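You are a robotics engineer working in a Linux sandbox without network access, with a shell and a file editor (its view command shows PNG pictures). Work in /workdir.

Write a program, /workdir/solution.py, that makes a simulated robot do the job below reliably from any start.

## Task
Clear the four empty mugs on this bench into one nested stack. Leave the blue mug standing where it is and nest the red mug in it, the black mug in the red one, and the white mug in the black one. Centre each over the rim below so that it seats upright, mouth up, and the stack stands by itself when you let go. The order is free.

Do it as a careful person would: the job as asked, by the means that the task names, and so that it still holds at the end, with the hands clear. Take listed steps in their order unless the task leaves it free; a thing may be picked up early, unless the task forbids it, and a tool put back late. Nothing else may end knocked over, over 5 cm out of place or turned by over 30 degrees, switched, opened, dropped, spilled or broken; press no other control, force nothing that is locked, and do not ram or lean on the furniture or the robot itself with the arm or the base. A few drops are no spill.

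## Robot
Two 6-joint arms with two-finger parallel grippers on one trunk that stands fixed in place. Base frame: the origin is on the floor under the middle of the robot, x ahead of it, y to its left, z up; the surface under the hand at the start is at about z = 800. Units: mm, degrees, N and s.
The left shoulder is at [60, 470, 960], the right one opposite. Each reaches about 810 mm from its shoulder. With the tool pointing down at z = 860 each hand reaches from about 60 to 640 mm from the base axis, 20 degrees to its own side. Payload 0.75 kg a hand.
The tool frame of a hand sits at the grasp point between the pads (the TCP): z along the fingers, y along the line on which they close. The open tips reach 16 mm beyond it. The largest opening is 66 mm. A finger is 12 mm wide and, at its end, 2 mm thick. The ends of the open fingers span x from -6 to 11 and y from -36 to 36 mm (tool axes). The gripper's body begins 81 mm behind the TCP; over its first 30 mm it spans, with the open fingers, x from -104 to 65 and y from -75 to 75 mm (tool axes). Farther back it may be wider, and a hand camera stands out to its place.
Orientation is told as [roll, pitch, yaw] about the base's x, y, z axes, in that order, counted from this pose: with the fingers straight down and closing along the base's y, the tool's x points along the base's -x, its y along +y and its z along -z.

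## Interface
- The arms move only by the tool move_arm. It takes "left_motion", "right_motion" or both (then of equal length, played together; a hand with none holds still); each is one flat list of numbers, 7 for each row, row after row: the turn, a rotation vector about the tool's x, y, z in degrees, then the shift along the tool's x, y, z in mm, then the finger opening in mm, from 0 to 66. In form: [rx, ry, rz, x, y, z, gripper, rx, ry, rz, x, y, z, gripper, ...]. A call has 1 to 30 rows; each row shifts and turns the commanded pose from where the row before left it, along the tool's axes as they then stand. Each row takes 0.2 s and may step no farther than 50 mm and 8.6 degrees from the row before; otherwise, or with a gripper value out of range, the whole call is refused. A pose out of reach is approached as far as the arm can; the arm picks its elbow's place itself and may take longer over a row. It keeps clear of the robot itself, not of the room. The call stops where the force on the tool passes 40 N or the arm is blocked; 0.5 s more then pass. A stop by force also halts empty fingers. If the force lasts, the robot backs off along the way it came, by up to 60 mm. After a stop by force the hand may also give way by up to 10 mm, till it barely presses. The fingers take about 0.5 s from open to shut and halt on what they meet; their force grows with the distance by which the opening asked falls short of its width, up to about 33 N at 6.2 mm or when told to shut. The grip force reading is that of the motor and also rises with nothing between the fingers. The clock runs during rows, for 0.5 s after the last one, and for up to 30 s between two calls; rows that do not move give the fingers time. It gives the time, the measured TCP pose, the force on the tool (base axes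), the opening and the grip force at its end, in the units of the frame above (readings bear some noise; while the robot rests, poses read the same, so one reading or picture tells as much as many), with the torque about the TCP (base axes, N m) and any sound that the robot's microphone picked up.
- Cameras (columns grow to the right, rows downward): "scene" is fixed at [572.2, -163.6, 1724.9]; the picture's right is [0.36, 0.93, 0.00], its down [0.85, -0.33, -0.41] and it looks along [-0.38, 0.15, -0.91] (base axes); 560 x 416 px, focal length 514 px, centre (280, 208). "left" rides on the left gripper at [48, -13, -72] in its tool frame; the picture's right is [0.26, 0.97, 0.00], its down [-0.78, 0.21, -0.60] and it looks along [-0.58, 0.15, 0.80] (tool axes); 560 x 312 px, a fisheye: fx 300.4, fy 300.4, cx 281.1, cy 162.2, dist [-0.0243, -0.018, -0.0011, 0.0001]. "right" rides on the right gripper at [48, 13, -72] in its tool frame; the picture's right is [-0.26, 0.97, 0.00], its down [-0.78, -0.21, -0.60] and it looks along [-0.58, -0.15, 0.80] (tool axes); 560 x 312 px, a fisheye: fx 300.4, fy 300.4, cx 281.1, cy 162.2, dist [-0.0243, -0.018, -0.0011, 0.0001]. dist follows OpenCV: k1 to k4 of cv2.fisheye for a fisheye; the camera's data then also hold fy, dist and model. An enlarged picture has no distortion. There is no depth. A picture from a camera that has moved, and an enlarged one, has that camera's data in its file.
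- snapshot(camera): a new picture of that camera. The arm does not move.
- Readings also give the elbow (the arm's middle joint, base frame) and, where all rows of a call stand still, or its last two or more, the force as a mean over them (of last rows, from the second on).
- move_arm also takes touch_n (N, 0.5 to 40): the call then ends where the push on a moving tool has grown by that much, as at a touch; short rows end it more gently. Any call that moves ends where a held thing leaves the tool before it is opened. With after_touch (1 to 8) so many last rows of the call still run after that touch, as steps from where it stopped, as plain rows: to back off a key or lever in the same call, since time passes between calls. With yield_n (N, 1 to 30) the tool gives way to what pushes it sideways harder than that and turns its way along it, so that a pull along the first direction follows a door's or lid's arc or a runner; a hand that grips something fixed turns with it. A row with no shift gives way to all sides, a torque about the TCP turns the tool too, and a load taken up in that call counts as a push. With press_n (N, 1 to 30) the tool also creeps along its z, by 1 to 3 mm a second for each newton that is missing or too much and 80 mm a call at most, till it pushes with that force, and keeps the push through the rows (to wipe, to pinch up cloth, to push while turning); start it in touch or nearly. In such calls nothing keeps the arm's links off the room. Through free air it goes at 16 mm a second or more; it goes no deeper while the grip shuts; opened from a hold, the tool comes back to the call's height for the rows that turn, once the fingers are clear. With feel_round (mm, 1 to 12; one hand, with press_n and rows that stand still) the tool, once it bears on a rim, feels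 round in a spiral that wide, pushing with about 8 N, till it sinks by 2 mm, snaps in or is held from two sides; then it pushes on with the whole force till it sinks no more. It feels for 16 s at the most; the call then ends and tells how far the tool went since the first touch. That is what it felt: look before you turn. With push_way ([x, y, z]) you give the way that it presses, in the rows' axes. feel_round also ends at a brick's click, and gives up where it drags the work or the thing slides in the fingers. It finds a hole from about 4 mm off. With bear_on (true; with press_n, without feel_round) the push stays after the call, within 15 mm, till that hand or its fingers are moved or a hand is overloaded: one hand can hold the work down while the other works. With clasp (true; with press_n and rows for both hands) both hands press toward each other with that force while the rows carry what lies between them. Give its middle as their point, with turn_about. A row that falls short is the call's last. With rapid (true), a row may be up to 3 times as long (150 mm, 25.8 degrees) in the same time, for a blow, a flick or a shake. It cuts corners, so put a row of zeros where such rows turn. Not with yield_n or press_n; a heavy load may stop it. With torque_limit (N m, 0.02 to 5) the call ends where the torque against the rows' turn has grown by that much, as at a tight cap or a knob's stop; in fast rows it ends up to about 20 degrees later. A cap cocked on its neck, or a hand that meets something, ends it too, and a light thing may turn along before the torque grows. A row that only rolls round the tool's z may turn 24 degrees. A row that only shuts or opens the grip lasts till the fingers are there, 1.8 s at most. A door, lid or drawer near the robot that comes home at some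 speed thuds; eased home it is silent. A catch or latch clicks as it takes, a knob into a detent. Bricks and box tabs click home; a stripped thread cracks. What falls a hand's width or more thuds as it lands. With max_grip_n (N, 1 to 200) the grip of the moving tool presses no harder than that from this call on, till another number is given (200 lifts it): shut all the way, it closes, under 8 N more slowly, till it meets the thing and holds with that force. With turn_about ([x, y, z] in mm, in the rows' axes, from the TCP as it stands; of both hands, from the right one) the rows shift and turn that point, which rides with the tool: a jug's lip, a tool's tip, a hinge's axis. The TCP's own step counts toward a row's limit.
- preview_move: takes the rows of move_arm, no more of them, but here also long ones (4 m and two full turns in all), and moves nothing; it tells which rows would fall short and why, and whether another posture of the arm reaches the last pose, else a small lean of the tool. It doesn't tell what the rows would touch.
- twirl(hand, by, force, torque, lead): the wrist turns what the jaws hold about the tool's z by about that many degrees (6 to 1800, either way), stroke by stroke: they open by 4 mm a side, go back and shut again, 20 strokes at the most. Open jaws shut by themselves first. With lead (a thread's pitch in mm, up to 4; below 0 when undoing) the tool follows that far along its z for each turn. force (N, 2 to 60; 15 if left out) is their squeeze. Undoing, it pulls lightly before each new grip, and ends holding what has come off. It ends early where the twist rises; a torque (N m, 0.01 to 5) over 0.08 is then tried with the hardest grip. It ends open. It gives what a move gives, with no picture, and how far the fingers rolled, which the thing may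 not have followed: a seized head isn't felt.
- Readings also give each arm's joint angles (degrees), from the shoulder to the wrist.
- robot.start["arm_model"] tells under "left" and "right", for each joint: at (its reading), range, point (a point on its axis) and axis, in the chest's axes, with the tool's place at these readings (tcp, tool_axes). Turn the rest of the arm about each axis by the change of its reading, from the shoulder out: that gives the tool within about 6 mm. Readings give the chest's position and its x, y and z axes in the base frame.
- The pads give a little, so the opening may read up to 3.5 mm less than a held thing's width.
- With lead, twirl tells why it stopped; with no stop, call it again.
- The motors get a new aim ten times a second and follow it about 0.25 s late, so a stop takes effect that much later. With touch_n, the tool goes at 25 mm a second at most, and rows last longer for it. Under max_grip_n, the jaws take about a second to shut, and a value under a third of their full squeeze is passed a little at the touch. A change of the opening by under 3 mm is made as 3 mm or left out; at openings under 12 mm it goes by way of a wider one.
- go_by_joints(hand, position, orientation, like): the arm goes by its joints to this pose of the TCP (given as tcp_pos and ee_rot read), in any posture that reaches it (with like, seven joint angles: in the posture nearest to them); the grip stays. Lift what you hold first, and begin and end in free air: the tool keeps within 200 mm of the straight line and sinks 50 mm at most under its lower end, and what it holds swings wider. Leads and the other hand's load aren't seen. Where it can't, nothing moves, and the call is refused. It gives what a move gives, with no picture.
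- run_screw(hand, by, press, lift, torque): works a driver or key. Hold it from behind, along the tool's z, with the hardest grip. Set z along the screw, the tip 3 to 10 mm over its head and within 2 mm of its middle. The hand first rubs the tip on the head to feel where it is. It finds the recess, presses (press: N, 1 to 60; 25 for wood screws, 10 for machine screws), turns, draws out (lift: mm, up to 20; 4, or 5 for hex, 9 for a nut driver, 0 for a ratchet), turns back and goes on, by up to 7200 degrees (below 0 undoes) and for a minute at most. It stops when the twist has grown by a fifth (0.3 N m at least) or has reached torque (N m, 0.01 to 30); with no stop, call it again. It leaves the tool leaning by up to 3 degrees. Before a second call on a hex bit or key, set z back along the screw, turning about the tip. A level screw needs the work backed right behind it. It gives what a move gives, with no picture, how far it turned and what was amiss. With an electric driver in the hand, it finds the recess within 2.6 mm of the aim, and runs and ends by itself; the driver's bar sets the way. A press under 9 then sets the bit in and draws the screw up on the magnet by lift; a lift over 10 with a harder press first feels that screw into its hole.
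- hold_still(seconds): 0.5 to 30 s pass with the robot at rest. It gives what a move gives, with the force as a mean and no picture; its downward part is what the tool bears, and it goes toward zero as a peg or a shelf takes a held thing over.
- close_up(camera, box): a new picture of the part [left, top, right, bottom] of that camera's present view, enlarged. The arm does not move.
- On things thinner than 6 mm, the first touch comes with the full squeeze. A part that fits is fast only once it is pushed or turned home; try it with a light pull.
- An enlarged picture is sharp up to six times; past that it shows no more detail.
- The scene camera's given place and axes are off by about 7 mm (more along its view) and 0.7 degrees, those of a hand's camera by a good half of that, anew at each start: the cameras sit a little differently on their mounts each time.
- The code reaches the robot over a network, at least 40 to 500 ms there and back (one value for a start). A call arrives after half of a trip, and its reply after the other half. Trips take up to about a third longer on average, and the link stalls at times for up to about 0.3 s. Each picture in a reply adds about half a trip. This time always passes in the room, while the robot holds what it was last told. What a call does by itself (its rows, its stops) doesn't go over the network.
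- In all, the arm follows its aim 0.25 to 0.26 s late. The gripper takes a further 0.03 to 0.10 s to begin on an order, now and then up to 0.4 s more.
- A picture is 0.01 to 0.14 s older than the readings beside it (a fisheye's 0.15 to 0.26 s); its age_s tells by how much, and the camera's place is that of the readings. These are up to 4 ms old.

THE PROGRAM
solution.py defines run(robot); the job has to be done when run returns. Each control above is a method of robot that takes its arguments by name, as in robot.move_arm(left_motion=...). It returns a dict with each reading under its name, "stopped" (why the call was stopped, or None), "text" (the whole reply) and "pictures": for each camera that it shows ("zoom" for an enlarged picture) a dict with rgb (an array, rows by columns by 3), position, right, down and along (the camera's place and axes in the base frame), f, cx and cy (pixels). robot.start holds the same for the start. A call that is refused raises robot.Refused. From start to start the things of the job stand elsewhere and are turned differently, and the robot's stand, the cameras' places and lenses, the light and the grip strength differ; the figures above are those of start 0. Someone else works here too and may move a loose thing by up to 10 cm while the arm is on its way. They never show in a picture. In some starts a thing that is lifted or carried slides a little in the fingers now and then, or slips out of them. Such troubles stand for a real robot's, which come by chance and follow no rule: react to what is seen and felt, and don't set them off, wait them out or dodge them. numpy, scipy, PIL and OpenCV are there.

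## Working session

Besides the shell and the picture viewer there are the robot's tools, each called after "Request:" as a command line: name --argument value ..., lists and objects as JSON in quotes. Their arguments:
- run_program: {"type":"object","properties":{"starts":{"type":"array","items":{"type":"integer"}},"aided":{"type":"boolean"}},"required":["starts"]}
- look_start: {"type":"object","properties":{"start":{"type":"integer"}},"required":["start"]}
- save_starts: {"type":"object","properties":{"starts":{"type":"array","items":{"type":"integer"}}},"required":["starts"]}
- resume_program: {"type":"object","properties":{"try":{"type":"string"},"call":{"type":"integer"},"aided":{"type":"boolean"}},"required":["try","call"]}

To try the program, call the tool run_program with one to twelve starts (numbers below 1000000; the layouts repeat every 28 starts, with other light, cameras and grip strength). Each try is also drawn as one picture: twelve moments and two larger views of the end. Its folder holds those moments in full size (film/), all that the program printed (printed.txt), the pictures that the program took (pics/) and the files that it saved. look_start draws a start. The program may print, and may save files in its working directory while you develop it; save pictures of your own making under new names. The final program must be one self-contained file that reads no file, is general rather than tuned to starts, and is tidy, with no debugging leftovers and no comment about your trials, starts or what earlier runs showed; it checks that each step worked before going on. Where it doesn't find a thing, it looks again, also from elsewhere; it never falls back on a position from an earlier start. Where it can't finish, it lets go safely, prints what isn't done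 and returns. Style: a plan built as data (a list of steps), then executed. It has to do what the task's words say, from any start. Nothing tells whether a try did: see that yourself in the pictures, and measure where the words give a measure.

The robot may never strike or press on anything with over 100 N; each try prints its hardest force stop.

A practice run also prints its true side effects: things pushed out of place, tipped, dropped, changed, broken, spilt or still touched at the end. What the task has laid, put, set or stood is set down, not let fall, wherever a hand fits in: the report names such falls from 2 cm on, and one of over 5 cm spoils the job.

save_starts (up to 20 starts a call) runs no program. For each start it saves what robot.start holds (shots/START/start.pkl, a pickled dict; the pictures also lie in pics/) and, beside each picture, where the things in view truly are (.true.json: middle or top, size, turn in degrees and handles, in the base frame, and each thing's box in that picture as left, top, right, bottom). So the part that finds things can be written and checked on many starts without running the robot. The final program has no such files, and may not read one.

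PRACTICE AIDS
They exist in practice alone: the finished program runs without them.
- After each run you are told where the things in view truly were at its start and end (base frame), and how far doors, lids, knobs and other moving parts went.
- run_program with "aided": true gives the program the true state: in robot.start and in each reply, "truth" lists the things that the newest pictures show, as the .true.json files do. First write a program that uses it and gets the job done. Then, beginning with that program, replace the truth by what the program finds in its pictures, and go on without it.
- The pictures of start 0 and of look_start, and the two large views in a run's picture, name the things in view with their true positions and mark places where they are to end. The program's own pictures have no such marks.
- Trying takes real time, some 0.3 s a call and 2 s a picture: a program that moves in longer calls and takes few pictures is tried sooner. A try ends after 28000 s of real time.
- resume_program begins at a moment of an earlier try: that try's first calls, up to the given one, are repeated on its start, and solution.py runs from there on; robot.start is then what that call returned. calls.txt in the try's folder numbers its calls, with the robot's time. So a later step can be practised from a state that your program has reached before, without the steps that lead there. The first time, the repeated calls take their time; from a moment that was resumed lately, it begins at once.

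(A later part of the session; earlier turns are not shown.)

```bash
cd /workdir; cat parts/30_plan.py parts/35_bench.py
```

```text
# ---------------------------------------------------------------- planning

# By the hand's lean: how far the TCP lies ahead of the mug's axis, aside of it and below the rim.
# A leaning finger spans a chord of the mouth, which has to be short and centred.
PINCHES = {-45: (-3.5, 35.2, 6.5), -30: (-3.5, 36.0, 12.0), 15: (5.0, 37.3, 12.0),
           25: (5.0, 36.8, 12.0), 35: (6.5, 36.0, 10.5), 45: (7.5, 35.2, 8.0), 55: (6.0, 35.2, 2.0)}
GRIP_OPENING = 42.0
LEANS = (15.0, 25.0, 35.0, 45.0)                # the hand leans back to reach far and high
RIGHTING_LEANS = (-45.0, -30.0, 25.0, 35.0, 45.0, 55.0)         # for a fallen mug
SETTLED_LEAN = 20.0                             # a mug that slides turns till no more lean is left
HEADINGS = np.arange(-180.0, 180.0, 10.0)
LIFT = 60.0                                     # takes the fingers off a rim
POISE = 38.0                                    # leaves their tips just short of it
CARRY = 32.0                                    # a mug travels this low over the bench
CLUTTER = (560.0, 970.0)                        # equipment may stand beyond this x, up to this z
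HOVER = 45.0                                    # gap over the stack before the camera steers
ASIDE = 55.0                                    # a mug waits this far aside while the stack is measured


@dataclass
class Grasp:
    """A pinch on the rim: by which arm, leaning how far, on which side of the mug."""
    arm: Arm
    lean: float
    side: int

    def slid(self, share):
        """The grasp when the mug has turned in the fingers by a share of what it may."""
        settled = np.clip(self.lean, -SETTLED_LEAN, SETTLED_LEAN)
        return replace(self, lean=self.lean + share * (settled - self.lean))

    def pose(self, rim, heading):
        axes = spin(2, heading) @ spin(1, -self.lean) @ TOOL_DOWN
        ahead, aside, depth = (np.interp(self.lean, list(PINCHES), column)
                               for column in zip(*PINCHES.values()))
        offset = ahead * level(heading) + self.side * aside * axes[..., 1] - depth * UP
        tipped = turn_onto(UP, rim.axis)
        return Pose(rim.centre + offset @ tipped.T, tipped @ axes)

    def look_pose(self, rim, heading):
        """A pose short of the rim from which the hand's camera sees all of it."""
        back = LIFT * UP - np.interp(self.lean, (-55, 15, 55), (-62, 26, 56)) * level(heading)
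        return self.pose(rim, heading).shifted(back @ turn_onto(UP, rim.axis).T)

    def wait_pose(self, rim, heading):
        back = unit((self.arm.shoulder - rim.centre) * [1, 1, 0])
        return self.pose(rim, heading).shifted(HOVER * UP + ASIDE * back)

    def held_centre(self, tool):
        """Where the middle of the rim is if it sits in the fingers as meant."""
        meant = self.pose(Rim(np.zeros(3), UP), 0.0)
        return tool.place - tool.axes @ meant.axes.T @ meant.place

    def load(self, handle):
        """Balls round the held mug in the tool's frame, as gripped and as it may slide.

        The first two lie on its axis, the upper one first; `handle` counts from the heading.
        """
        mug = Mug(Rim(np.zeros(3), UP), handle)
        foot = [[*(28 * u - 83 * UP), 12.0] for u in spokes(UP, 6)]
        balls = np.vstack([[0, 0, -20, 42], [0, 0, -55, 40], foot, mug.handle_balls()])
        tools = (grasp.pose(mug.rim, 0.0) for grasp in (self, self.slid(1.0)))
        return np.vstack([np.hstack([(balls[:, :3] - tool.place) @ tool.axes, balls[:, 3:]])
                          for tool in tools])


@dataclass
class Transfer:
    """How a mug gets from its place to a goal, and the posture of the arm that watches."""
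    cost: float
    grasp: Grasp
    pick_heading: float
    goal: Rim
    goal_heading: float
    watch_posture: np.ndarray | None

    def moved(self, mug):
        return Mug(Rim(self.goal.centre, UP), mug.handle + self.goal_heading - self.pick_heading)


def gap_between(balls, others):
    """The least gap from each set of balls to another set."""
    apart = np.linalg.norm(balls[..., :, None, :3] - others[:, :3], axis=-1)
    return (apart - balls[..., 3:] - others[:, 3]).min(axis=(-1, -2))


def over_bench(balls):
    return (balls[..., 2] - balls[..., 3] - BENCH).min(axis=-1)


def room(balls, mugs):
    """The least gap from each set of balls to the mugs."""
    gap = np.full(balls.shape[:-2], np.inf)
    for mug in mugs:
        local = (balls[..., :3] - mug.middle) @ turn_onto(UP, mug.rim.axis)
        out = np.linalg.norm(local[..., :2], axis=-1) - MUG_RADIUS
        over = np.abs(local[..., 2]) - MUG_HEIGHT / 2
        body = np.hypot(np.maximum(out, 0), np.maximum(over, 0)) + np.minimum(
            np.maximum(out, over), 0)
        gap = np.min([gap, (body - balls[..., 3]).min(axis=-1),
                      gap_between(balls, mug.handle_balls())], axis=0)
    return gap


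def trespass(balls):
    """How deep each set of balls reaches in among the equipment at the back of the bench."""
    depth = np.minimum(balls[..., 0] - CLUTTER[0], CLUTTER[1] - balls[..., 2]) + balls[..., 3]
    return np.maximum(depth.max(axis=-1), 0)


def strain(joints):
    """Cost of a posture: it grows toward the joints' limits and is infinite beyond them."""
    spare = np.minimum(joints - JOINT_LOW, JOINT_HIGH - joints)
    cost = 3 * np.exp(-np.maximum(spare, 0) / [10, 8, 12, 20, 8, 15]).sum(axis=-1)
    return np.where(spare.min(axis=-1) > 0, cost, np.inf)


def crowding(gap, least):
    """Cost of a gap: it grows as the gap shrinks and is infinite below the least."""
    return np.where(gap > least, 3 * np.exp(-np.maximum(gap - least, 0) / 15), np.inf)


def reach_costs(grasp, poses, mugs):
    """For each heading, the cost of the worst of these tool poses."""
    joints = np.array([grasp.arm.solve(pose) for pose in poses])
    balls = grasp.arm.balls(joints, GRIP_OPENING)
    gap = np.minimum(room(balls, mugs), over_bench(balls) + 10)
    return (strain(joints) + crowding(gap, 18.0) + trespass(balls) / 20).max(axis=0)


def pick_costs(grasp, mug, others):
    pose = grasp.pose(mug.rim, HEADINGS)
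    poses = [pose, pose.shifted(LIFT * UP), pose.shifted(POISE * mug.rim.axis),
             grasp.look_pose(mug.rim, HEADINGS)]
    off_handle = np.abs(wrap(HEADINGS + 90 * grasp.side - mug.handle))
    return reach_costs(grasp, poses, others) + crowding(off_handle, 50.0) / 2


def place_costs(grasp, goal, others, handle):
    """For each heading, the cost of standing a mug at a goal; `handle` counts from the heading."""
    pose = grasp.pose(goal, HEADINGS)
    poses = [pose, pose.shifted(LIFT * UP), grasp.slid(0.4).pose(goal, HEADINGS)]
    handles = np.array([Mug(goal, heading + handle).handle_balls() for heading in HEADINGS])
    beside = [mug for mug in others if mug.middle[2] > goal.foot[2]]
    return reach_costs(grasp, poses, others) + crowding(room(handles, beside), 20.0)


def hidden_share(eyes, points, balls, size):
    """For each eye, the share of the points hidden by the balls, scaled by `size`."""
    rays = points - eyes[:, None]
    length = np.linalg.norm(rays, axis=-1, keepdims=True)
    to_ball = balls[..., :3] - eyes[:, None]
    along = np.clip((rays / length) @ np.swapaxes(to_ball, -1, -2), 0, length)
    miss = np.sum(to_ball ** 2, axis=-1)[:, None] - 2 * along * (
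        (rays / length) @ np.swapaxes(to_ball, -1, -2)) + along ** 2
    return np.any(miss < (size * balls[..., None, :, 3]) ** 2, axis=-1).mean(axis=1)


def plan_watch(watcher, grasp, heading, goal, mugs):
    """Cost and joints of the best posture from which to watch a rim come down to its goal."""
    centre = goal.centre
    azimuth, dip, distance, roll = (v.ravel() for v in np.meshgrid(
        np.arange(-165.0, 180.0, 15.0), (38.0, 45.0, 52.0), (240.0, 280.0, 320.0),
        np.arange(-150.0, 151.0, 30.0)))
    joints = watcher.solve(watcher.aimed(centre, azimuth, dip, distance, roll))
    cost = strain(joints) / 2 + np.abs(dip - 45) / 15 + (distance - 240) / 80 + np.abs(roll) / 200
    joints, cost = joints[np.isfinite(cost)], cost[np.isfinite(cost)]
    if not len(cost):
        return np.inf, None
    balls = watcher.balls(joints, OPEN)
    eyes = watcher.tool(joints).carry(watcher.camera.place[None])[:, 0]
    seat = grasp.pose(goal, heading)
    seated, raised, waiting = (
        grasp.arm.balls(grasp.arm.solve(pose), GRIP_OPENING)
        for pose in (seat, seat.shifted(LIFT * UP), grasp.wait_pose(goal, heading)))
    cost += crowding(gap_between(balls, np.vstack([seated, raised, waiting])), 45.0)
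    cost += crowding(room(balls, mugs), 40.0) + trespass(balls) / 20
    rim = centre + GLAZE_RADIUS * spokes(UP, 36)
    rims = np.vstack([rim - PITCH * UP, rim, rim + HOVER * UP])
    cost += 20 * hidden_share(eyes, rim, seated, 0.85)
    cost += 20 * hidden_share(eyes, rim - PITCH * UP, waiting, 0.85)
    cost += 25 * hidden_share(eyes, rims, balls[:, :2 * len(FINGER_BALLS)], 1.3)
    return cost.min(), joints[np.argmin(cost)]


def plan_lookout(arm, target, mugs):
    """Joints that point a hand's camera at a target from well above the mugs, or None."""
    azimuth, dip, roll = (v.ravel() for v in np.meshgrid(
        np.arange(-90.0, 91.0, 15.0), (45.0, 55.0, 65.0), np.arange(-150.0, 181.0, 30.0)))
    joints = arm.solve(arm.aimed(target, azimuth, dip, 380.0, roll))
    balls = arm.balls(joints, OPEN)
    cost = strain(joints) + crowding(room(balls, mugs), 50.0) + crowding(over_bench(balls), 190.0)
    return joints[np.argmin(cost)] if np.isfinite(cost.min()) else None


def plan_transfer(arms, mug, others, goal, failed, watched):
    """The best way to take a mug to a goal, or None; grasps that have failed count as worse."""
    options = []
    leans = RIGHTING_LEANS if mug.tilt > FALLEN else LEANS
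    for (arm, other), lean, side in itertools.product((arms, arms[::-1]), leans, (1, -1)):
        grasp = Grasp(arm, lean, side)
        pick = pick_costs(grasp, mug, others)
        pick_heading = HEADINGS[np.argmin(pick)]
        place = place_costs(grasp, goal, others, mug.handle - pick_heading)
        cost = pick.min() + abs(lean) / 15 + 2 * failed.count(grasp)
        options += [(cost + place[k], grasp, other, pick_heading, HEADINGS[k])
                    for k in np.argsort(place)[:5]]
    best = None
    for cost, grasp, other, pick_heading, goal_heading in sorted(options, key=lambda o: o[0]):
        limit = best.cost if best else np.inf
        if cost >= limit:
            break
        extra, posture = plan_watch(other, grasp, goal_heading, goal, others) if watched else (0, None)
        if cost + extra < limit:
            best = Transfer(cost + extra, grasp, pick_heading, goal, goal_heading, posture)
    return best


def free_spots(arms, spots, mugs):
    """Rims of a mug on free places between known spots, those that both arms reach best first."""
    places = np.concatenate([np.linspace(a, b, 9)[:, :2] for a in spots for b in spots])
    places = np.unique(np.round(places / 20) * 20, axis=0)
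    free = np.min([np.linalg.norm(places - mug.middle[:2], axis=1) for mug in mugs], axis=0)
    far = np.max([np.linalg.norm(places - arm.shoulder[:2], axis=1) for arm in arms], axis=0)
    chosen = []
    for k in np.argsort(far - np.minimum(free, 160)):
        if free[k] > 125 and all(np.linalg.norm(places[k] - place) > 35 for place in chosen):
            chosen.append(places[k])
    return [Rim(np.array([*place, LEVELS[0]]), UP) for place in chosen[:16]]


def rate_routes(arm, corners, mugs, other_arm):
    """Costs of routes through joint waypoints; infinite for one that may touch something."""
    path = np.concatenate([np.linspace(corners[:, k], corners[:, k + 1], 8, axis=1)
                           for k in range(corners.shape[1] - 1)], axis=1)
    balls = arm.balls(path, arm.opening, arm.load)
    other_balls = other_arm.balls(other_arm.joints, other_arm.opening, other_arm.load)
    gap = np.min([room(balls, mugs), over_bench(balls) + 30,
                  gap_between(balls, other_balls) - 15], axis=0)
    tools = arm.tool(path)
    # Near its ends a route may be as tight as they are.
    from_ends = np.linalg.norm(tools.place[:, :, None] - tools.place[:, None, [0, -1]], axis=-1)
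    end_gaps = gap[:, None, [0, -1]]
    wanted = np.minimum((end_gaps + 0.25 * from_ends).min(axis=-1), 55.0)
    least = np.minimum((end_gaps + 0.05 * from_ends).min(axis=-1) - 8, 22.0)
    outside = np.maximum(JOINT_LOW - corners, corners - JOINT_HIGH)[:, 1:-1].max(axis=(1, 2))
    cost = (np.abs(np.diff(path, axis=1)).max(axis=2).sum(axis=1) + 20 * np.maximum(outside, 0)
            + 8 * np.maximum(wanted - gap, 0).max(axis=1) + 4 * trespass(balls).max(axis=1))
    if len(arm.load):                           # keep it upright, and low in case it slips
        steps = np.linalg.norm(np.diff(tools.place, axis=1), axis=-1)
        axis = tools.axes[:, 1:] @ arm.load_axis
        cost += np.sum(steps * (np.degrees(np.arccos(np.clip(axis[..., 2], -1, 1))) / 40
                                + (tools.place[:, 1:, 2] - LEVELS[0]) / 150), axis=1)
    return cost + 1e4 * np.maximum(least - gap, 0).max(axis=1), np.all(gap >= least, axis=1)


def plan_route(arm, goal, mugs, other_arm):
    """Joint waypoints to a posture, clear of the mugs and the other arm: a random search."""
    rng = np.random.default_rng(arm.routes)
    arm.routes += 1
    count, vias = 160, 3
    start, end = arm.pose.place, arm.tool(goal).place
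    share = np.sort(rng.uniform(0, 1, (count, vias, 1)), axis=1)
    place = start + share * (end - start)
    if len(arm.load):
        place[:count // 2, :2, 2], place[:count // 2, 2, 2] = min(start[2], end[2]), end[2]
    place += rng.uniform([-130, -130, 0], [90, 130, 230], (count, 1, 3)) * rng.uniform(
        0, 1, (count, 1, 3)) ** [1, 1, 2]
    share[0, :, 0] = np.linspace(0, 1, vias + 2)[1:-1]
    place[0] = arm.tool(arm.joints + share[0] * (goal - arm.joints)).place
    for scatter in (50.0, 30.0, 15.0, 0.0):
        axes = arm.tool(arm.joints + share * (goal - arm.joints)).axes
        if len(arm.load):
            axes = turn_onto(axes @ arm.load_axis, UP) @ axes
        ends = [np.broadcast_to(joints, (count, 1, 6)) for joints in (arm.joints, goal)]
        corners = np.concatenate([ends[0], arm.solve(Pose(place, axes)), ends[1]], axis=1)
        cost, clear = rate_routes(arm, corners, mugs, other_arm)
        best = np.argmin(cost)
        if clear[best] and cost[best] < np.abs(goal - arm.joints).max() + 25:
            break
        vary = rng.normal(0, scatter, (count, vias, 4)) * (rng.uniform(0, 1, (count, vias, 4)) < 0.5)
        vary[0] = 0
        place, share = place[best] + vary[..., :3], np.clip(share[best] + vary[..., 3:] / 300, 0, 1)
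    if not clear[best]:
        raise Setback(f"there is no clear way for the {arm.side} arm")
    return list(corners[best, 1:])


# ---------------------------------------------------------------- the bench

LOOKOUTS = ((330.0, 0.0), (470.0, 0.0), (450.0, 250.0), (300.0, 330.0))     # x, y to the arm's side
MOST_SLANT = 8.0                                # between a hand's true and its read orientation
MOST_TILT = 6.0                                 # of a mug that counts as seated upright


class Bench:
    """What is known of the mugs, and the ways to look for them and to move among them."""

    def __init__(self, robot):
        self.robot = robot
        self.arms = [Arm(robot, side) for side in ("left", "right")]
        self.mugs = {}                          # by colour, without the one that is held
        self.spots = []                         # places on the bench where a mug has stood
        self.all_standing = None                # the last scene picture in which none had fallen

    def other(self, arm):
        return self.arms[arm is self.arms[0]]

    def go(self, arm, joints, pace=45.0):
        """Take an arm to a posture along a clear route."""
        for _ in range(3):
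            arm.travel(plan_route(arm, joints, list(self.mugs.values()), self.other(arm)), pace)
            if np.linalg.norm(arm.tool(joints).place - arm.pose.place) < 30:
                return
        raise Setback(f"the {arm.side} arm does not get to its place")

    def park(self, *arms):
        for arm in arms:
            place = np.array([250.0, 1.1 * arm.shoulder[1], 1120.0])
            if np.linalg.norm(arm.pose.place - place) > 40:
                arm.opening = OPEN
                self.go(arm, arm.solve(Pose(place, spin(1, -20.0) @ TOOL_DOWN)))

    def nested(self):
        """How many mugs, from the blue one up, stand in the stack as they should."""
        for storey, colour in enumerate(ORDER):
            mug = self.mugs.get(colour)
            if mug is None or mug.storey != storey or mug.tilt > MOST_TILT:
                return storey
        return len(ORDER)

    def standing_in(self, camera, view):
        """The standing mugs whose rims a picture shows, by colour."""
        found = {}
        heights = LEVELS if camera == "scene" else (LEVELS[:, None] + [-20, 0, 20]).ravel()
        for place in ring_places(view, heights):
            rim = fit_rim(view, Rim(place, UP), white=False, tilt_doubt=3.0)
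            zoom = rim.seen > 0.5 and close_up(self.robot, camera, view, rim.centre - 20 * UP, 95.0)
            if not zoom:
                continue
            colour = colour_of(zoom, rim)
            rim = fit_rim(zoom, rim, colour == "white")
            DBG("ring", self, camera, colour, rim)
            slant = np.eye(3) if camera == "scene" else turn_onto(rim.axis, UP)
            ray = slant @ (rim.centre - zoom.eye)
            height = LEVELS[np.argmin(np.abs(LEVELS - zoom.eye[2] - ray[2]))]
            if (rim.seen > 0.7 and angle_between(rim.axis, UP) < FALLEN
                    and abs(zoom.eye[2] + ray[2] - height) < 35):
                centre = zoom.eye + ray * (height - zoom.eye[2]) / ray[2]
                found.setdefault(colour, Mug(Rim(centre, UP), handle_azimuth(zoom, rim)))
        return found

    def fallen_in(self, view, standing):
        """The fallen mugs in a scene picture, by colour; one may have been taken for standing."""
        matches = []
        for place in changed_places(view, self.all_standing):
            zoom = close_up(self.robot, "scene", view, place, 140.0)
            mug = match_rest(zoom, place, 60.0, np.arange(0.0, 360.0, 6.0))
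            mug = match_rest(zoom, mug.middle, 10.0, azimuth_of(mug.rim.axis) + np.arange(-5, 6))
            DBG("rest", self, mug.middle, mug.tilt, azimuth_of(mug.rim.axis), mug.rim.seen)
            matches.append((mug, zoom))
        found = {}
        for mug, zoom in matches:
            if mug.rim.seen < 0.55 or mug.tilt < FALLEN or any(
                    other.rim.seen > mug.rim.seen and np.linalg.norm(other.middle - mug.middle) < 60
                    for other, _ in matches):
                continue
            same = [colour for colour, other in standing.items() if np.linalg.norm(
                view.project(other.middle) - view.project(mug.middle)) < 50 * view.scale(mug.middle)]
            if any(standing[colour].storey or colour == ORDER[0] for colour in same):
                continue
            colours = same or [colour for colour in ORDER if colour not in standing]
            if len(colours) > 1:
                colours = [colour for colour in colours if colour == body_colour(zoom, mug)]
            for colour in colours:
                if colour not in found or mug.rim.seen > found[colour].rim.seen:
                    found[colour] = mug
        return found

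    def with_stack(self, found):
        """The mugs found on the bench, and the stack if its top is where the known one allows."""
        mugs = {colour: mug for colour, mug in found.items() if not mug.storey}
        for colour, top in found.items():
            under = ORDER[:top.storey]
            known = [self.mugs.get(name) for name in under]
            if not under or any(name in found or mug is None or mug.storey != storey
                                for storey, (name, mug) in enumerate(zip(under, known))):
                continue
            shift = (top.rim.centre - known[-1].rim.centre) * [1, 1, 0]
            if np.linalg.norm(shift) > 130:
                continue
            shift *= np.linalg.norm(shift) > MUG_RADIUS     # the whole stack has been moved
            for name, mug in zip(under, known):
                mugs[name] = Mug(Rim(mug.rim.centre + shift, mug.rim.axis), mug.handle)
            if colour in self.mugs and self.mugs[colour].storey == top.storey:
                top.rim.axis = self.mugs[colour].rim.axis
            mugs[colour] = top
        return mugs

    def hand_views(self):
        """Pictures of the bench from the hands' cameras, from one lookout after another."""
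        for arm in self.arms:
            for x, y in LOOKOUTS:
                target = np.array([x, math.copysign(y, arm.shoulder[1]), LEVELS[0]])
                posture = plan_lookout(arm, target, list(self.mugs.values()))
                if posture is not None:
                    self.go(arm, posture)
                    yield arm.side, arm.look()
            self.park(arm)

    def survey(self):
        """Find all mugs with the scene camera, else with the hands' cameras as well."""
        self.park(*self.arms)
        scene = View(self.robot.snapshot(camera="scene")["pictures"]["scene"])
        found = self.standing_in("scene", scene)
        if self.all_standing is not None:
            found |= self.fallen_in(scene, self.with_stack(found))
        views = self.hand_views()
        while len(mugs := self.with_stack(found)) < len(ORDER) and (view := next(views, None)):
            self.mugs |= mugs
            found = self.standing_in(*view) | found
        DBG("survey", self, found)
        self.mugs |= mugs
        self.park(*self.arms)
        missing = [colour for colour in ORDER if colour not in mugs]
        for colour in set(missing) - set(ORDER[:1]):
            self.mugs.pop(colour, None)
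        if missing:
            raise Setback(f"the {' and the '.join(missing)} mug cannot be found")
        self.spots += [mug.rim.centre for mug in mugs.values() if mug.tilt < FALLEN]
        if all(mug.tilt < FALLEN for mug in mugs.values()):
            self.all_standing = scene
```

```bash
cd /workdir; cat parts/40_job.py; cat dev/hook.py
```

```text
# ---------------------------------------------------------------- the job

PINCHED = (2.0, 16.0)                           # finger opening with a mug's wall in between
LOOSE = 16.0                                    # the fingers are off the wall but still round it
RELEASED = 30.0
GOOD_TILT = 2.0                                 # a nested mug that leans more is seated anew
GOOD_SLOPE = 3.0                                # one set down steeper than this needs a new grip
ROUNDS = 12

# The steps that take a mug into the stack, and those that stand it on a free spot of the bench.
NEST = ("choose_nesting", "reach", "lift", "carry", "watch", "seat", "withdraw", "inspect", "review")
SHIFT = ("choose_spot", "reach", "lift", "carry", "set_down", "withdraw", "review")


class Job(Bench):
    """The plan and its steps; each step checks its own outcome."""

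    def __init__(self, robot):
        super().__init__(robot)
        self.failed = []                        # grasps that came to nothing
        self.transfer = self.held = None        # the transfer under way and the mug in the fingers
        self.watch_view = None                  # the watching hand's picture, ...
        self.base = self.top = None             # ... the lower and upper rim as it sees them, ...
        self.upright = None                     # ... and the turn that takes its slant out

    def plan(self):
        """All that is left to do, as a list of (step, colour)."""
        left = ORDER[self.nested():]
        astray = [colour for colour in left
                  if self.mugs[colour].storey or self.mugs[colour].tilt > FALLEN]
        astray.sort(key=lambda colour: -self.mugs[colour].storey)
        steps = [(step, colour) for colour in astray for step in SHIFT]
        for colour in left:
            if colour != ORDER[0]:
                direct = astray or self.nesting(colour, self.mugs[colour], watched=True)
                steps += [(step, colour) for step in (NEST if direct else SHIFT + NEST)]
        return steps

    # ------------------------------------------------------------ helpers

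    @property
    def holder(self):
        return self.transfer.grasp.arm

    @property
    def watcher(self):
        return self.other(self.holder)

    def nesting(self, colour, mug, watched):
        """The transfer that nests a mug when its turn has come, or None."""
        storey, stack = ORDER.index(colour), []
        for k, name in enumerate(ORDER[:storey + 1]):
            if k < max(self.nested(), 1):
                stack.append(self.mugs[name])
            else:
                below = stack[-1].rim
                rim = Rim(below.centre + PITCH * unit(below.axis + UP), UP)
                stack.append(Mug(rim, self.mugs[name].handle))
        others = stack[:-1] + [self.mugs[name] for name in ORDER[storey + 1:]]
        return plan_transfer(self.arms, mug, others, stack[-1].rim, self.failed, watched)

    def sight(self, arm, view, guess, colour, spread, tilt=10.0):
        """The rim near a guess in an enlarged picture of a hand's camera, or None."""
        zoom = close_up(self.robot, arm.side, view, guess.centre, MUG_RADIUS + spread + 12)
        return find_rim(zoom, guess, colour, spread, tilt)

    def check_hold(self, colour):
        if not PINCHED[0] < self.holder.width < PINCHED[1]:
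            raise Setback(f"the {colour} mug is not in the fingers")

    def misfit(self, colour, spreads=((10.0, 5.0), (45.0, 25.0))):
        """Look at the upper mug, wider if need be: offset of its foot from the seat, and its axis."""
        for spread in spreads:
            if rim := self.sight(self.watcher, self.watch_view, self.top, colour, *spread):
                self.top = rim
                offset = self.upright @ (rim.foot - self.base.centre + SEAT_DEPTH * self.base.axis)
                DBG("seat", self, offset, self.upright @ self.top.axis, self.top)
                return offset, self.upright @ rim.axis
        raise Setback(f"the {colour} mug is not to be seen over the stack")

    def steer(self, pose):
        """Move the hand that holds a mug, and with it the place where its rim is expected."""
        arm, before = self.holder, self.holder.pose
        arm.glide(pose, 4.0)
        centre, turn = self.transfer.grasp.held_centre(before), arm.pose.axes @ before.axes.T
        moved = arm.pose.place + turn @ (centre - before.place) - centre
        self.top = Rim(self.top.centre + self.upright.T @ moved,
                       self.upright.T @ turn @ self.upright @ self.top.axis)

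    def lower(self, colour):
        """Steer the held mug into its seat: it may only be as low as it is centred and upright.

        One that has turned in the fingers may be out of reach when upright.  It is then set on
        the near edge of its foot; the angle by which it leans is returned.
        """
        arm, height, slope, aim, due = self.holder, HOVER, 0, UP, 0.0
        for _ in range(25):
            offset, axis = self.misfit(colour)
            miss = offset - due
            gap, error = miss[2], np.linalg.norm(miss[:2]) + 0.7 * angle_between(axis, aim)
            if error < 3.5 and gap < (5.0 if height < 2 else 3.4):
                return slope
            if gap < SEAT_DEPTH:                # no pushing sideways against the lower rim
                height = 1.5 if error < 3.5 else 9.0
                target = arm.pose.shifted((height - gap) * UP)
            else:
                height = (25.0 if error > 8 else 13.0 if error > 3
                          else 7.5 if error > 1.5 or gap > 11 else 0.6)
                foot = self.transfer.grasp.held_centre(arm.pose) - MUG_HEIGHT * axis
                goal, turn = foot + height * UP - offset, turn_onto(axis, UP)
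                erect = Pose(goal + turn @ (arm.pose.place - foot), turn @ arm.pose.axes)
                ahead = FOOT_RADIUS * unit(np.cross(erect.axes[:, 1], UP))
                target, slope = arm.lean_into_reach(erect, goal - ahead)
                tipped = target.axes @ erect.axes.T
                aim, due = tipped @ UP, tipped @ ahead - ahead
            self.steer(target)
            self.check_hold(colour)
        raise Setback(f"the {colour} mug does not go into its seat")

    def renew_lean(self, colour, gripped, lean):
        """Take the open fingers after a mug that has settled, and lean the hand back by more."""
        arm, before = self.holder, self.holder.pose
        centre = self.transfer.grasp.held_centre(before)
        for _ in range(2):
            axis = self.upright @ self.top.axis
            turn = turn_onto(self.upright @ gripped.axis, axis)
            place = centre + self.upright @ (self.top.centre - gripped.centre) + turn @ (
                before.place - centre)
            arm.glide(Pose(place - 3 * axis, turn @ before.axes @ spin(1, -lean)), 4.0)
            self.misfit(colour)

    # ------------------------------------------------------------ steps

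    def choose_nesting(self, colour):
        mug = self.mugs[colour]
        if self.nested() != ORDER.index(colour) or any(
                self.mugs[name].storey or self.mugs[name].tilt > FALLEN
                for name in ORDER[self.nested():]):
            raise Setback("the mugs no longer stand as planned")
        self.transfer = self.nesting(colour, mug, watched=True)
        if self.transfer is None:
            raise Setback(f"the {colour} mug has to stand elsewhere first")
        DBG("choose", self)

    def choose_spot(self, colour):
        """Choose a free spot on the bench from where the mug can be taken to the stack."""
        mug = self.mugs[colour]
        others = [other for other in self.mugs.values() if other is not mug]
        options = []
        for spot in free_spots(self.arms, self.spots, others):
            shift = plan_transfer(self.arms, mug, others, spot, self.failed, watched=False)
            if shift:
                onward = colour != ORDER[0] and self.nesting(colour, shift.moved(mug), False)
                options.append((shift.cost + (onward.cost if onward else 50.0)
                                + np.linalg.norm(spot.centre - mug.rim.centre) / 100, shift))
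        if not options:
            raise Setback(f"the {colour} mug is out of reach")
        self.transfer = min(options, key=lambda option: option[0])[1]
        DBG("choose", self)

    def reach(self, colour):
        """Bring the open fingers round the rim, steered by the hand's own camera."""
        arm, grasp, heading = self.holder, self.transfer.grasp, self.transfer.pick_heading
        rim, slant = self.mugs[colour].rim, np.eye(3)
        arm.opening = GRIP_OPENING
        self.go(arm, arm.solve(grasp.look_pose(rim, heading)))
        for spread in (35.0, 15.0, 15.0, 15.0):
            tcp = arm.pose.place
            guess = Rim(tcp + slant @ (rim.centre - tcp), slant @ rim.axis)
            seen = self.sight(arm, arm.look(), guess, colour, spread)
            if seen is None:
                raise Setback(f"the {colour} mug is not where it was")
            # Up to a limit, a rim that looks tilted tells how the hand is slanted.
            share = MOST_SLANT / max(angle_between(rim.axis, seen.axis), MOST_SLANT)
            slant = turn_onto(rim.axis, unit(rim.axis + share * (seen.axis - rim.axis)))
            rim = Rim(tcp + slant.T @ (seen.centre - tcp), slant.T @ seen.axis)
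            wanted = grasp.look_pose(rim, heading)
            wanted.axes = slant @ wanted.axes
            DBG("approach", self, seen, rim.centre, wanted)
            if np.linalg.norm(wanted.place - tcp) < 6 and angle_between(
                    wanted.axes[:, 2], arm.pose.axes[:, 2]) < 2:
                break
            arm.glide(wanted)
        wanted = grasp.pose(rim, heading)
        wanted.axes = slant @ wanted.axes
        DBG("poised", self, arm.settle(wanted.shifted(POISE * rim.axis), near=2.0))
        left = arm.settle(wanted, near=2.0, blocked=12.0)
        DBG("down", self, left)
        if left > 6:
            raise Setback(f"the fingers did not get round the rim of the {colour} mug")

    def lift(self, colour):
        arm = self.holder
        arm.grip(0.0)
        DBG("shut", self)
        self.check_hold(colour)
        rim = Rim(self.transfer.grasp.held_centre(arm.pose), UP)
        self.held = colour, replace(self.mugs.pop(colour), rim=rim)
        arm.load = self.transfer.grasp.load(self.held[1].handle - self.transfer.pick_heading)
        rise = CARRY + max(LEVELS[0] - rim.centre[2], 0.0)
        arm.settle(arm.pose.shifted(rise * UP), near=8.0)
        DBG("lifted", self)
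        self.check_hold(colour)

    def watch(self, colour):
        """Point the free hand's camera at the stack and measure its top rim."""
        arm, below = self.watcher, ORDER[ORDER.index(colour) - 1]
        rim = self.mugs[below].rim
        self.go(arm, self.transfer.watch_posture)
        self.robot.hold_still(seconds=0.5)
        self.watch_view = arm.look()
        seen = self.sight(arm, self.watch_view, rim, below, 50.0)
        self.base = seen and self.sight(arm, self.watch_view, seen, below, 10.0, 2.0)
        if self.base is None:
            raise Setback("the stack is not where it was")
        self.upright = turn_onto(self.base.axis, rim.axis)
        DBG("watch", self, seen)

    def carry(self, colour):
        arm, transfer = self.holder, self.transfer
        if transfer.watch_posture is None:
            over = transfer.grasp.slid(0.5).pose(transfer.goal, transfer.goal_heading)
            over = over.shifted(CARRY * UP)
        else:
            over = transfer.grasp.wait_pose(transfer.goal, transfer.goal_heading)
        self.go(arm, arm.solve(over), 25.0)
        DBG("carried", self, over)
        self.check_hold(colour)

    def seat(self, colour):
        """Lower the mug and loosen the fingers; if it then leans, pinch it again and repeat."""
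        arm, transfer = self.holder, self.transfer
        grasp, heading = transfer.grasp, transfer.goal_heading
        arm.glide(grasp.pose(transfer.goal, heading).shifted(HOVER * UP))
        axis = arm.pose.axes @ grasp.slid(0.5).pose(transfer.goal, heading).axes[2]
        self.top = Rim(self.base.centre + (PITCH + HOVER) * self.upright[2], axis @ self.upright)
        self.misfit(colour, [(45.0, 25.0)])
        for tries_left in (3, 2, 1, 0):
            slope, gripped = self.lower(colour), self.top
            arm.grip(LOOSE if slope < GOOD_SLOPE else GRIP_OPENING)
            DBG("opened", self, slope)
            if angle_between(self.misfit(colour)[1], UP) < GOOD_TILT or not tries_left:
                break
            if slope >= GOOD_SLOPE:
                self.renew_lean(colour, gripped, slope + 4.0)
            arm.grip(0.0)
            self.check_hold(colour)
            self.steer(arm.pose.shifted(12 * self.upright @ self.top.axis))
        self.let_go()

    def set_down(self, colour):
        """Lower the mug step by step until the bench bears it."""
        arm, transfer = self.holder, self.transfer
        goal = transfer.grasp.slid(0.5).pose(transfer.goal, transfer.goal_heading)
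        while (height := arm.pose.place[2] - goal.place[2]) > -12:
            arm.glide(goal.shifted((height - 7) * UP))
            DBG("step", self, height)
            if arm.pose.place[2] - goal.place[2] > height - 2.5 and height < CARRY - 6:
                break
        self.check_hold(colour)
        self.let_go()

    def let_go(self):
        """Open the fingers round a mug that stands at the transfer's goal."""
        (colour, mug), transfer = self.held, self.transfer
        self.holder.grip(max(self.holder.opening, RELEASED))
        self.holder.load, self.held = (), None
        self.mugs[colour] = transfer.moved(mug)

    def withdraw(self, colour):
        arm = self.holder
        raised = arm.pose.shifted(LIFT * UP)
        arm.glide(arm.lean_into_reach(raised, raised.place)[0])
        if raised.place[2] - arm.pose.place[2] > 0.4 * LIFT:
            raise Setback(f"the fingers did not come clear of the {colour} mug")

    def inspect(self, colour):
        """With the hand away, see how the mug stands."""
        offset, axis = self.misfit(colour)
        rim = self.mugs[colour].rim
        self.mugs[colour].rim = Rim(rim.centre + offset + MUG_HEIGHT * (axis - UP), axis)
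        if angle_between(axis, UP) > MOST_TILT:
            raise Setback(f"the {colour} mug leans")

    def review(self, colour):
        """Look over the whole bench and see that the mug stands where it was put."""
        storey = self.mugs[colour].storey
        self.transfer, self.failed = None, []
        self.survey()
        if self.mugs[colour].storey != storey or self.mugs[colour].tilt > FALLEN:
            raise Setback(f"the {colour} mug has not stayed where it was put")

    def recover(self):
        """After a setback: stand a held mug on the bench and get the hand clear of the mugs."""
        if self.transfer is None:
            return
        arm, transfer = self.holder, self.transfer
        if self.held and PINCHED[0] < arm.width < PINCHED[1]:
            colour, mug = self.held
            if transfer.watch_posture is not None:
                self.transfer = replace(transfer, goal=mug.rim, goal_heading=transfer.pick_heading,
                                        watch_posture=None)
            self.park(self.watcher)
            self.carry(colour)
            self.set_down(colour)
        else:
            arm.load, self.held = (), None
            arm.grip(RELEASED)
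        self.failed.append(transfer.grasp)
        self.transfer = None
        arm.glide(arm.pose.shifted(LIFT * unit(UP - arm.pose.axes[:, 2])))


def run(robot):
    job = Job(robot)
    setbacks = []
    while len(setbacks) < ROUNDS and setbacks[-3:] != setbacks[-1:] * 3 or not setbacks:
        try:
            job.recover()
            job.survey()
            for step, colour in job.plan():
                getattr(job, step)(colour)
            if job.nested() == len(ORDER):
                print("The four mugs stand in one stack.")
                return
            raise Setback("the stack has changed")
        except (Setback, robot.Refused) as setback:
            print(f"Setback: {setback}.")
            DBG("SETBACK", job, setback)
            setbacks.append(str(setback))
    try:
        job.recover()
        job.park(*job.arms)
    except (Setback, robot.Refused) as setback:
        print(f"The hands could not be cleared: {setback}.")
    print(f"Not done: the {' and the '.join(ORDER[max(job.nested(), 1):])} mug not nested.")


# ===== dev hook
import pickle as _pk, sys as _sys, builtins as _bi
np.set_printoptions(precision=1,suppress=True,linewidth=200)
class _Rec:
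    def __init__(s,robot):
        s._r=robot;s.start=robot.start;s.Refused=robot.Refused;s.log=[('start',{},robot.start)];s.truth=robot.start.get('truth');s.t=0;s.n=0;s.last=robot.start
    def note(s,tag,**kw): s.log.append(('note:'+tag,kw,None))
    def __getattr__(s,name):
        def call(**kw):
            r=getattr(s._r,name)(**kw);s.n+=1
            if r.get('truth'): s.truth=r['truth']
            if 'time_s' in r: s.t=r['time_s']
            if 'left_ft_force' in r: s.last=r
            s.log.append((name,kw,{k:v for k,v in r.items()}));return r
        return call
    def mugs(s):
        return [(np.array(t['centre'])-19*level(t['yaw'])+[0,0,47.6],t['yaw'],t['tilt']) for t in (s.truth or []) if t['name']=='mug']
_out=open('dbg.txt','w')
def P(*a): _bi.print('%3d %5.1f'%(REC.n,REC.t),*a,file=_out,flush=True)
_prev=[set()]
def _tr():
    now=['(%d %d %d t%d)'%(*m[0],m[2]) for m in REC.mugs()];new=[x for x in now if x not in _prev[0]];_prev[0]=set(now)
    return ' T:'+' '.join(new) if new else ''
def DBG(tag,job,*a):
    REC.note(tag,**({'top':(a[2].centre,a[2].axis),'base':(job.base.centre,job.base.axis),'off':a[0],'axis':a[1]} if tag=='seat' else {}))
    h=job.holder if getattr(job,'transfer',None) else None
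    st='' if h is None else 'tcp %s w%.1f F%s'%(h.pose.place,h.width,np.array(REC.last[h.side+'_ft_force']).round())
    if tag=='survey': P(tag,' '.join('%s %s h%d t%d'%(c,m.rim.centre.round().astype(int),m.handle,m.tilt) for c,m in a[0].items()),_tr())
    elif tag=='ring':
        if a[0]!='scene' or a[2].seen<.9: P(tag,a[0],a[1],a[2].centre,'%.2f'%a[2].seen)
    elif tag=='choose': t=job.transfer;P(tag,h.side,t.grasp.lean,t.grasp.side,t.pick_heading,t.goal_heading,'goal',t.goal.centre,'cost%.1f'%t.cost)
    elif tag=='approach': P(tag,'seen%.2f'%a[0].seen,'skew',np.degrees(a[0].axis[:2]),'centre',a[1],'move',a[2].place-h.pose.place,_tr())
    elif tag=='watch': P(tag,'seen%.2f %.2f'%(a[0].seen,job.base.seen),a[0].centre,job.base.centre,np.degrees(a[0].axis[:2]),np.degrees(job.base.axis[:2]))
    elif tag=='seat': P(tag,'off',a[0],'tilt',np.degrees(a[1][:2]),'seen%.2f'%a[2].seen,st,_tr())
    elif tag=='carried': P(tag,'err',h.pose.place-a[0].place,st)
    else: P(tag,*a,st)
_run=run
def run(robot):
    global REC
    REC=_Rec(robot)
    try: _run(REC)
    finally:
        for n,k,r in REC.log:
            if r:
                for p in r.get('pictures',{}).values():
                    if 'rgb' in p: p['jpg']=cv2.imencode('.png',p.pop('rgb'))[1]
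        _pk.dump(REC.log,open('log.pkl','wb'))
```

```bash
cd /workdir; cat dev/build.sh; sh dev/build.sh; python -c "import solution" && ls runs | tail -5
```

```text
#!/bin/bash
cd /workdir; cat parts/*.py dev/hook.py > solution.py; python3 -m py_compile solution.py
017_start15
018_start15
019_start15
020_start15
021_start15
```

Request:
run_program --starts '[15,2,20,22]' --aided true

```text
start 15: the program ran to its end; ended at 286 s after 172 calls; force stops 0; side effects: none; picture: runs/022_start15/film.png
truly, at the start (base frame, mm): mug middle [440.0, 143.0, 847.0], turned 145.0 degrees; mug middle [368.0, -32.0, 847.0], turned -115.0 degrees; mug middle [518.0, -37.0, 847.0], turned -99.0 degrees; mug middle [443.0, -208.0, 847.0], turned 1.0 degrees; blue second plug middle [602.0, 158.0, 807.0], turned 0.0 degrees; rehearsal cassette middle [607.0, -200.0, 805.0], turned -89.0 degrees
truly, at the end (base frame, mm): mug middle [358.0, -24.0, 938.0], turned -163.0 degrees; mug middle [370.0, -35.0, 847.0], turned -110.0 degrees; mug middle [374.0, -36.0, 1030.0], turned -82.0 degrees; mug middle [379.0, -4.0, 1122.0], turned 65.0 degrees
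truly, parts that move: session bench purple drawer slides from 0 (shut) to 340 (open) mm: 0 at the start, 0 to 0 on the way, 0 at the end; lead tester test button slides from 0 (shut) to 3 (open) mm: -0 at the start, -0 to -0 on the way, -0 at the end; session bench black drawer slides from 0 (shut) to 340 (open) mm: 0 at the start, 0 to 0 on the way, 0 at the end; lead tester power switch turns from 0 (shut) to 50 (open) degrees: -0 at the start, -0 to -0 on the way, -0 at the end; session bench grey drawer slides from 0 (shut) to 340 (open) mm: 0 at the start, 0 to 0 on the way, 0 at the end
Setback: the right arm was stopped (stopped in row 7 (right hand): the held thing left the tool; the commanded pose is now the measured one).
The four mugs stand in one stack.

start 2: the program ran to its end; ended at 134 s after 102 calls; force stops 0; side effects: mug1 tipped; mug1 was pushed out of place; picture: runs/022_start2/film.png
truly, at the start (base frame, mm): mug middle [359.0, 204.0, 847.0], turned -30.0 degrees; mug middle [379.0, 30.0, 847.0], turned 17.0 degrees; mug middle [523.0, 24.0, 847.0], turned 92.0 degrees; mug middle [453.0, -200.0, 847.0], turned 26.0 degrees; blue second plug middle [602.0, 208.0, 807.0], turned 0.0 degrees; blue first plug middle [677.0, 218.0, 807.0], turned 0.0 degrees; blue patch lead middle [640.0, 63.0, 804.0]; rehearsal cassette middle [607.0, -150.0, 805.0], turned -89.0 degrees; microphone lead middle [639.0, 431.0, 805.0]
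truly, at the end (base frame, mm): mug middle [370.0, 210.0, 847.0], turned -24.0 degrees; mug middle [379.0, 81.0, 831.0], turned 0.0 degrees; mug middle [523.0, 24.0, 847.0], turned 92.0 degrees; mug middle [453.0, -200.0, 847.0], turned 26.0 degrees
truly, parts that move: session bench purple drawer slides from 0 (shut) to 340 (open) mm: 0 at the start, 0 to 0 on the way, 0 at the end; session bench black drawer slides from 0 (shut) to 340 (open) mm: 0 at the start, 0 to 0 on the way, 0 at the end
Setback: the red mug does not go into its seat.
Setback: the blue mug is out of reach.
Setback: the blue mug is out of reach.
Setback: the blue mug is out of reach.
Not done: the red and the black and the white mug not nested.

start 20: the program ran to its end; ended at 673 s after 397 calls; force stops 0; side effects: mug2 tipped; picture: runs/022_start20/film.png
truly, at the start (base frame, mm): mug middle [384.0, 92.0, 847.0], turned -13.0 degrees; mug middle [286.0, -72.0, 847.0], turned 175.0 degrees; mug middle [475.0, -93.0, 847.0], turned 88.0 degrees; mug middle [366.0, -243.0, 847.0], turned 147.0 degrees; blue second plug middle [552.0, 108.0, 807.0], turned 0.0 degrees; rehearsal cassette middle [557.0, -250.0, 805.0], turned -89.0 degrees; blue patch lead middle [590.0, -37.0, 804.0]; blue first plug middle [627.0, 118.0, 807.0], turned 0.0 degrees
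truly, at the end (base frame, mm): mug middle [311.0, -91.0, 939.0], turned -72.0 degrees; mug middle [286.0, -73.0, 847.0], turned 175.0 degrees; mug middle [312.0, -51.0, 1028.0], turned 99.0 degrees; mug middle [325.0, -34.0, 1103.0], turned 137.0 degrees; red foam windscreen middle [552.0, -525.0, 835.0]; green preamp end plug middle [537.0, 502.0, 810.0], turned 0.0 degrees; old drive middle [607.0, -410.0, 873.0], turned -90.0 degrees
truly, parts that move: session bench purple drawer slides from 0 (shut) to 340 (open) mm: 0 at the start, 0 to 0 on the way, 0 at the end; session bench black drawer slides from 0 (shut) to 340 (open) mm: 0 at the start, 0 to 0 on the way, 0 at the end; lead tester power switch turns from 0 (shut) to 50 (open) degrees: -0 at the start, -0 to -0 on the way, -0 at the end; lead tester test button slides from 0 (shut) to 3 (open) mm: -0 at the start, -0 to -0 on the way, -0 at the end; cassette record key slides from 0 (shut) to 3 (open) mm: -0 at the start, -0 to -0 on the way, -0 at the end; cassette play key slides from 0 (shut) to 3 (open) mm: -0 at the start, -0 to -0 on the way, -0 at the end; headphone amplifier power switch turns from 0 (shut) to 50 (open) degrees: -0 at the start, -0 to -0 on the way, -0 at the end
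Setback: the black mug is not to be seen over the stack.
Setback: the blue and the red and the black and the white mug cannot be found.
Setback: the blue and the red and the black and the white mug cannot be found.
Setback: the blue and the red and the black mug cannot be found.
Setback: the blue and the red and the black mug cannot be found.
Setback: the blue and the red and the black and the white mug cannot be found.
Setback: the blue and the red and the black and the white mug cannot be found.
Setback: the blue and the red and the black and the white mug cannot be found.
Not done: the red and the black and the white mug not nested.

start 22: the program ran to its end; ended at 555 s after 320 calls; force stops 0; side effects: none; picture: runs/022_start22/film.png
truly, at the start (base frame, mm): mug middle [335.0, 197.0, 847.0], turned 43.0 degrees; mug middle [295.0, -56.0, 847.0], turned -123.0 degrees; mug middle [442.0, -70.0, 847.0], turned 55.0 degrees; mug middle [434.0, -308.0, 847.0], turned -133.0 degrees; rehearsal cassette middle [557.0, -200.0, 805.0], turned -89.0 degrees; blue second plug middle [552.0, 158.0, 807.0], turned 0.0 degrees; old drive middle [607.0, -360.0, 873.0], turned -90.0 degrees; blue patch lead middle [590.0, 13.0, 804.0]; blank cassette middle [647.0, -210.0, 805.0], turned -86.0 degrees; session bench purple drawer middle [406.0, -30.0, 678.0], slid to 0.0 (shut 0.0, open 340.0)
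truly, at the end (base frame, mm): mug middle [283.0, -35.0, 938.0], turned 164.0 degrees; mug middle [291.0, -55.0, 847.0], turned -123.0 degrees; mug middle [313.0, -30.0, 1030.0], turned 28.0 degrees; mug middle [277.0, -36.0, 1121.0], turned 176.0 degrees; red foam windscreen middle [552.0, -475.0, 835.0]
truly, parts that move: session bench purple drawer slides from 0 (shut) to 340 (open) mm: 0 at the start, 0 to 0 on the way, 0 at the end; session bench black drawer slides from 0 (shut) to 340 (open) mm: 0 at the start, 0 to 0 on the way, 0 at the end; television remote mute button slides from 0 (shut) to 3 (open) mm: -0 at the start, -0 to -0 on the way, -0 at the end; lead tester power switch turns from 0 (shut) to 50 (open) degrees: -0 at the start, -0 to -0 on the way, -0 at the end; television remote source button slides from 0 (shut) to 3 (open) mm: -0 at the start, -0 to -0 on the way, -0 at the end; television remote power button slides from 0 (shut) to 3 (open) mm: -0 at the start, -0 to -0 on the way, -0 at the end
Setback: the red mug is not to be seen over the stack.
Setback: the red mug leans.
Setback: the left arm was stopped (stopped in row 6 (left hand): the held thing left the tool; the commanded pose is now the measured one).
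The four mugs stand in one stack.
```

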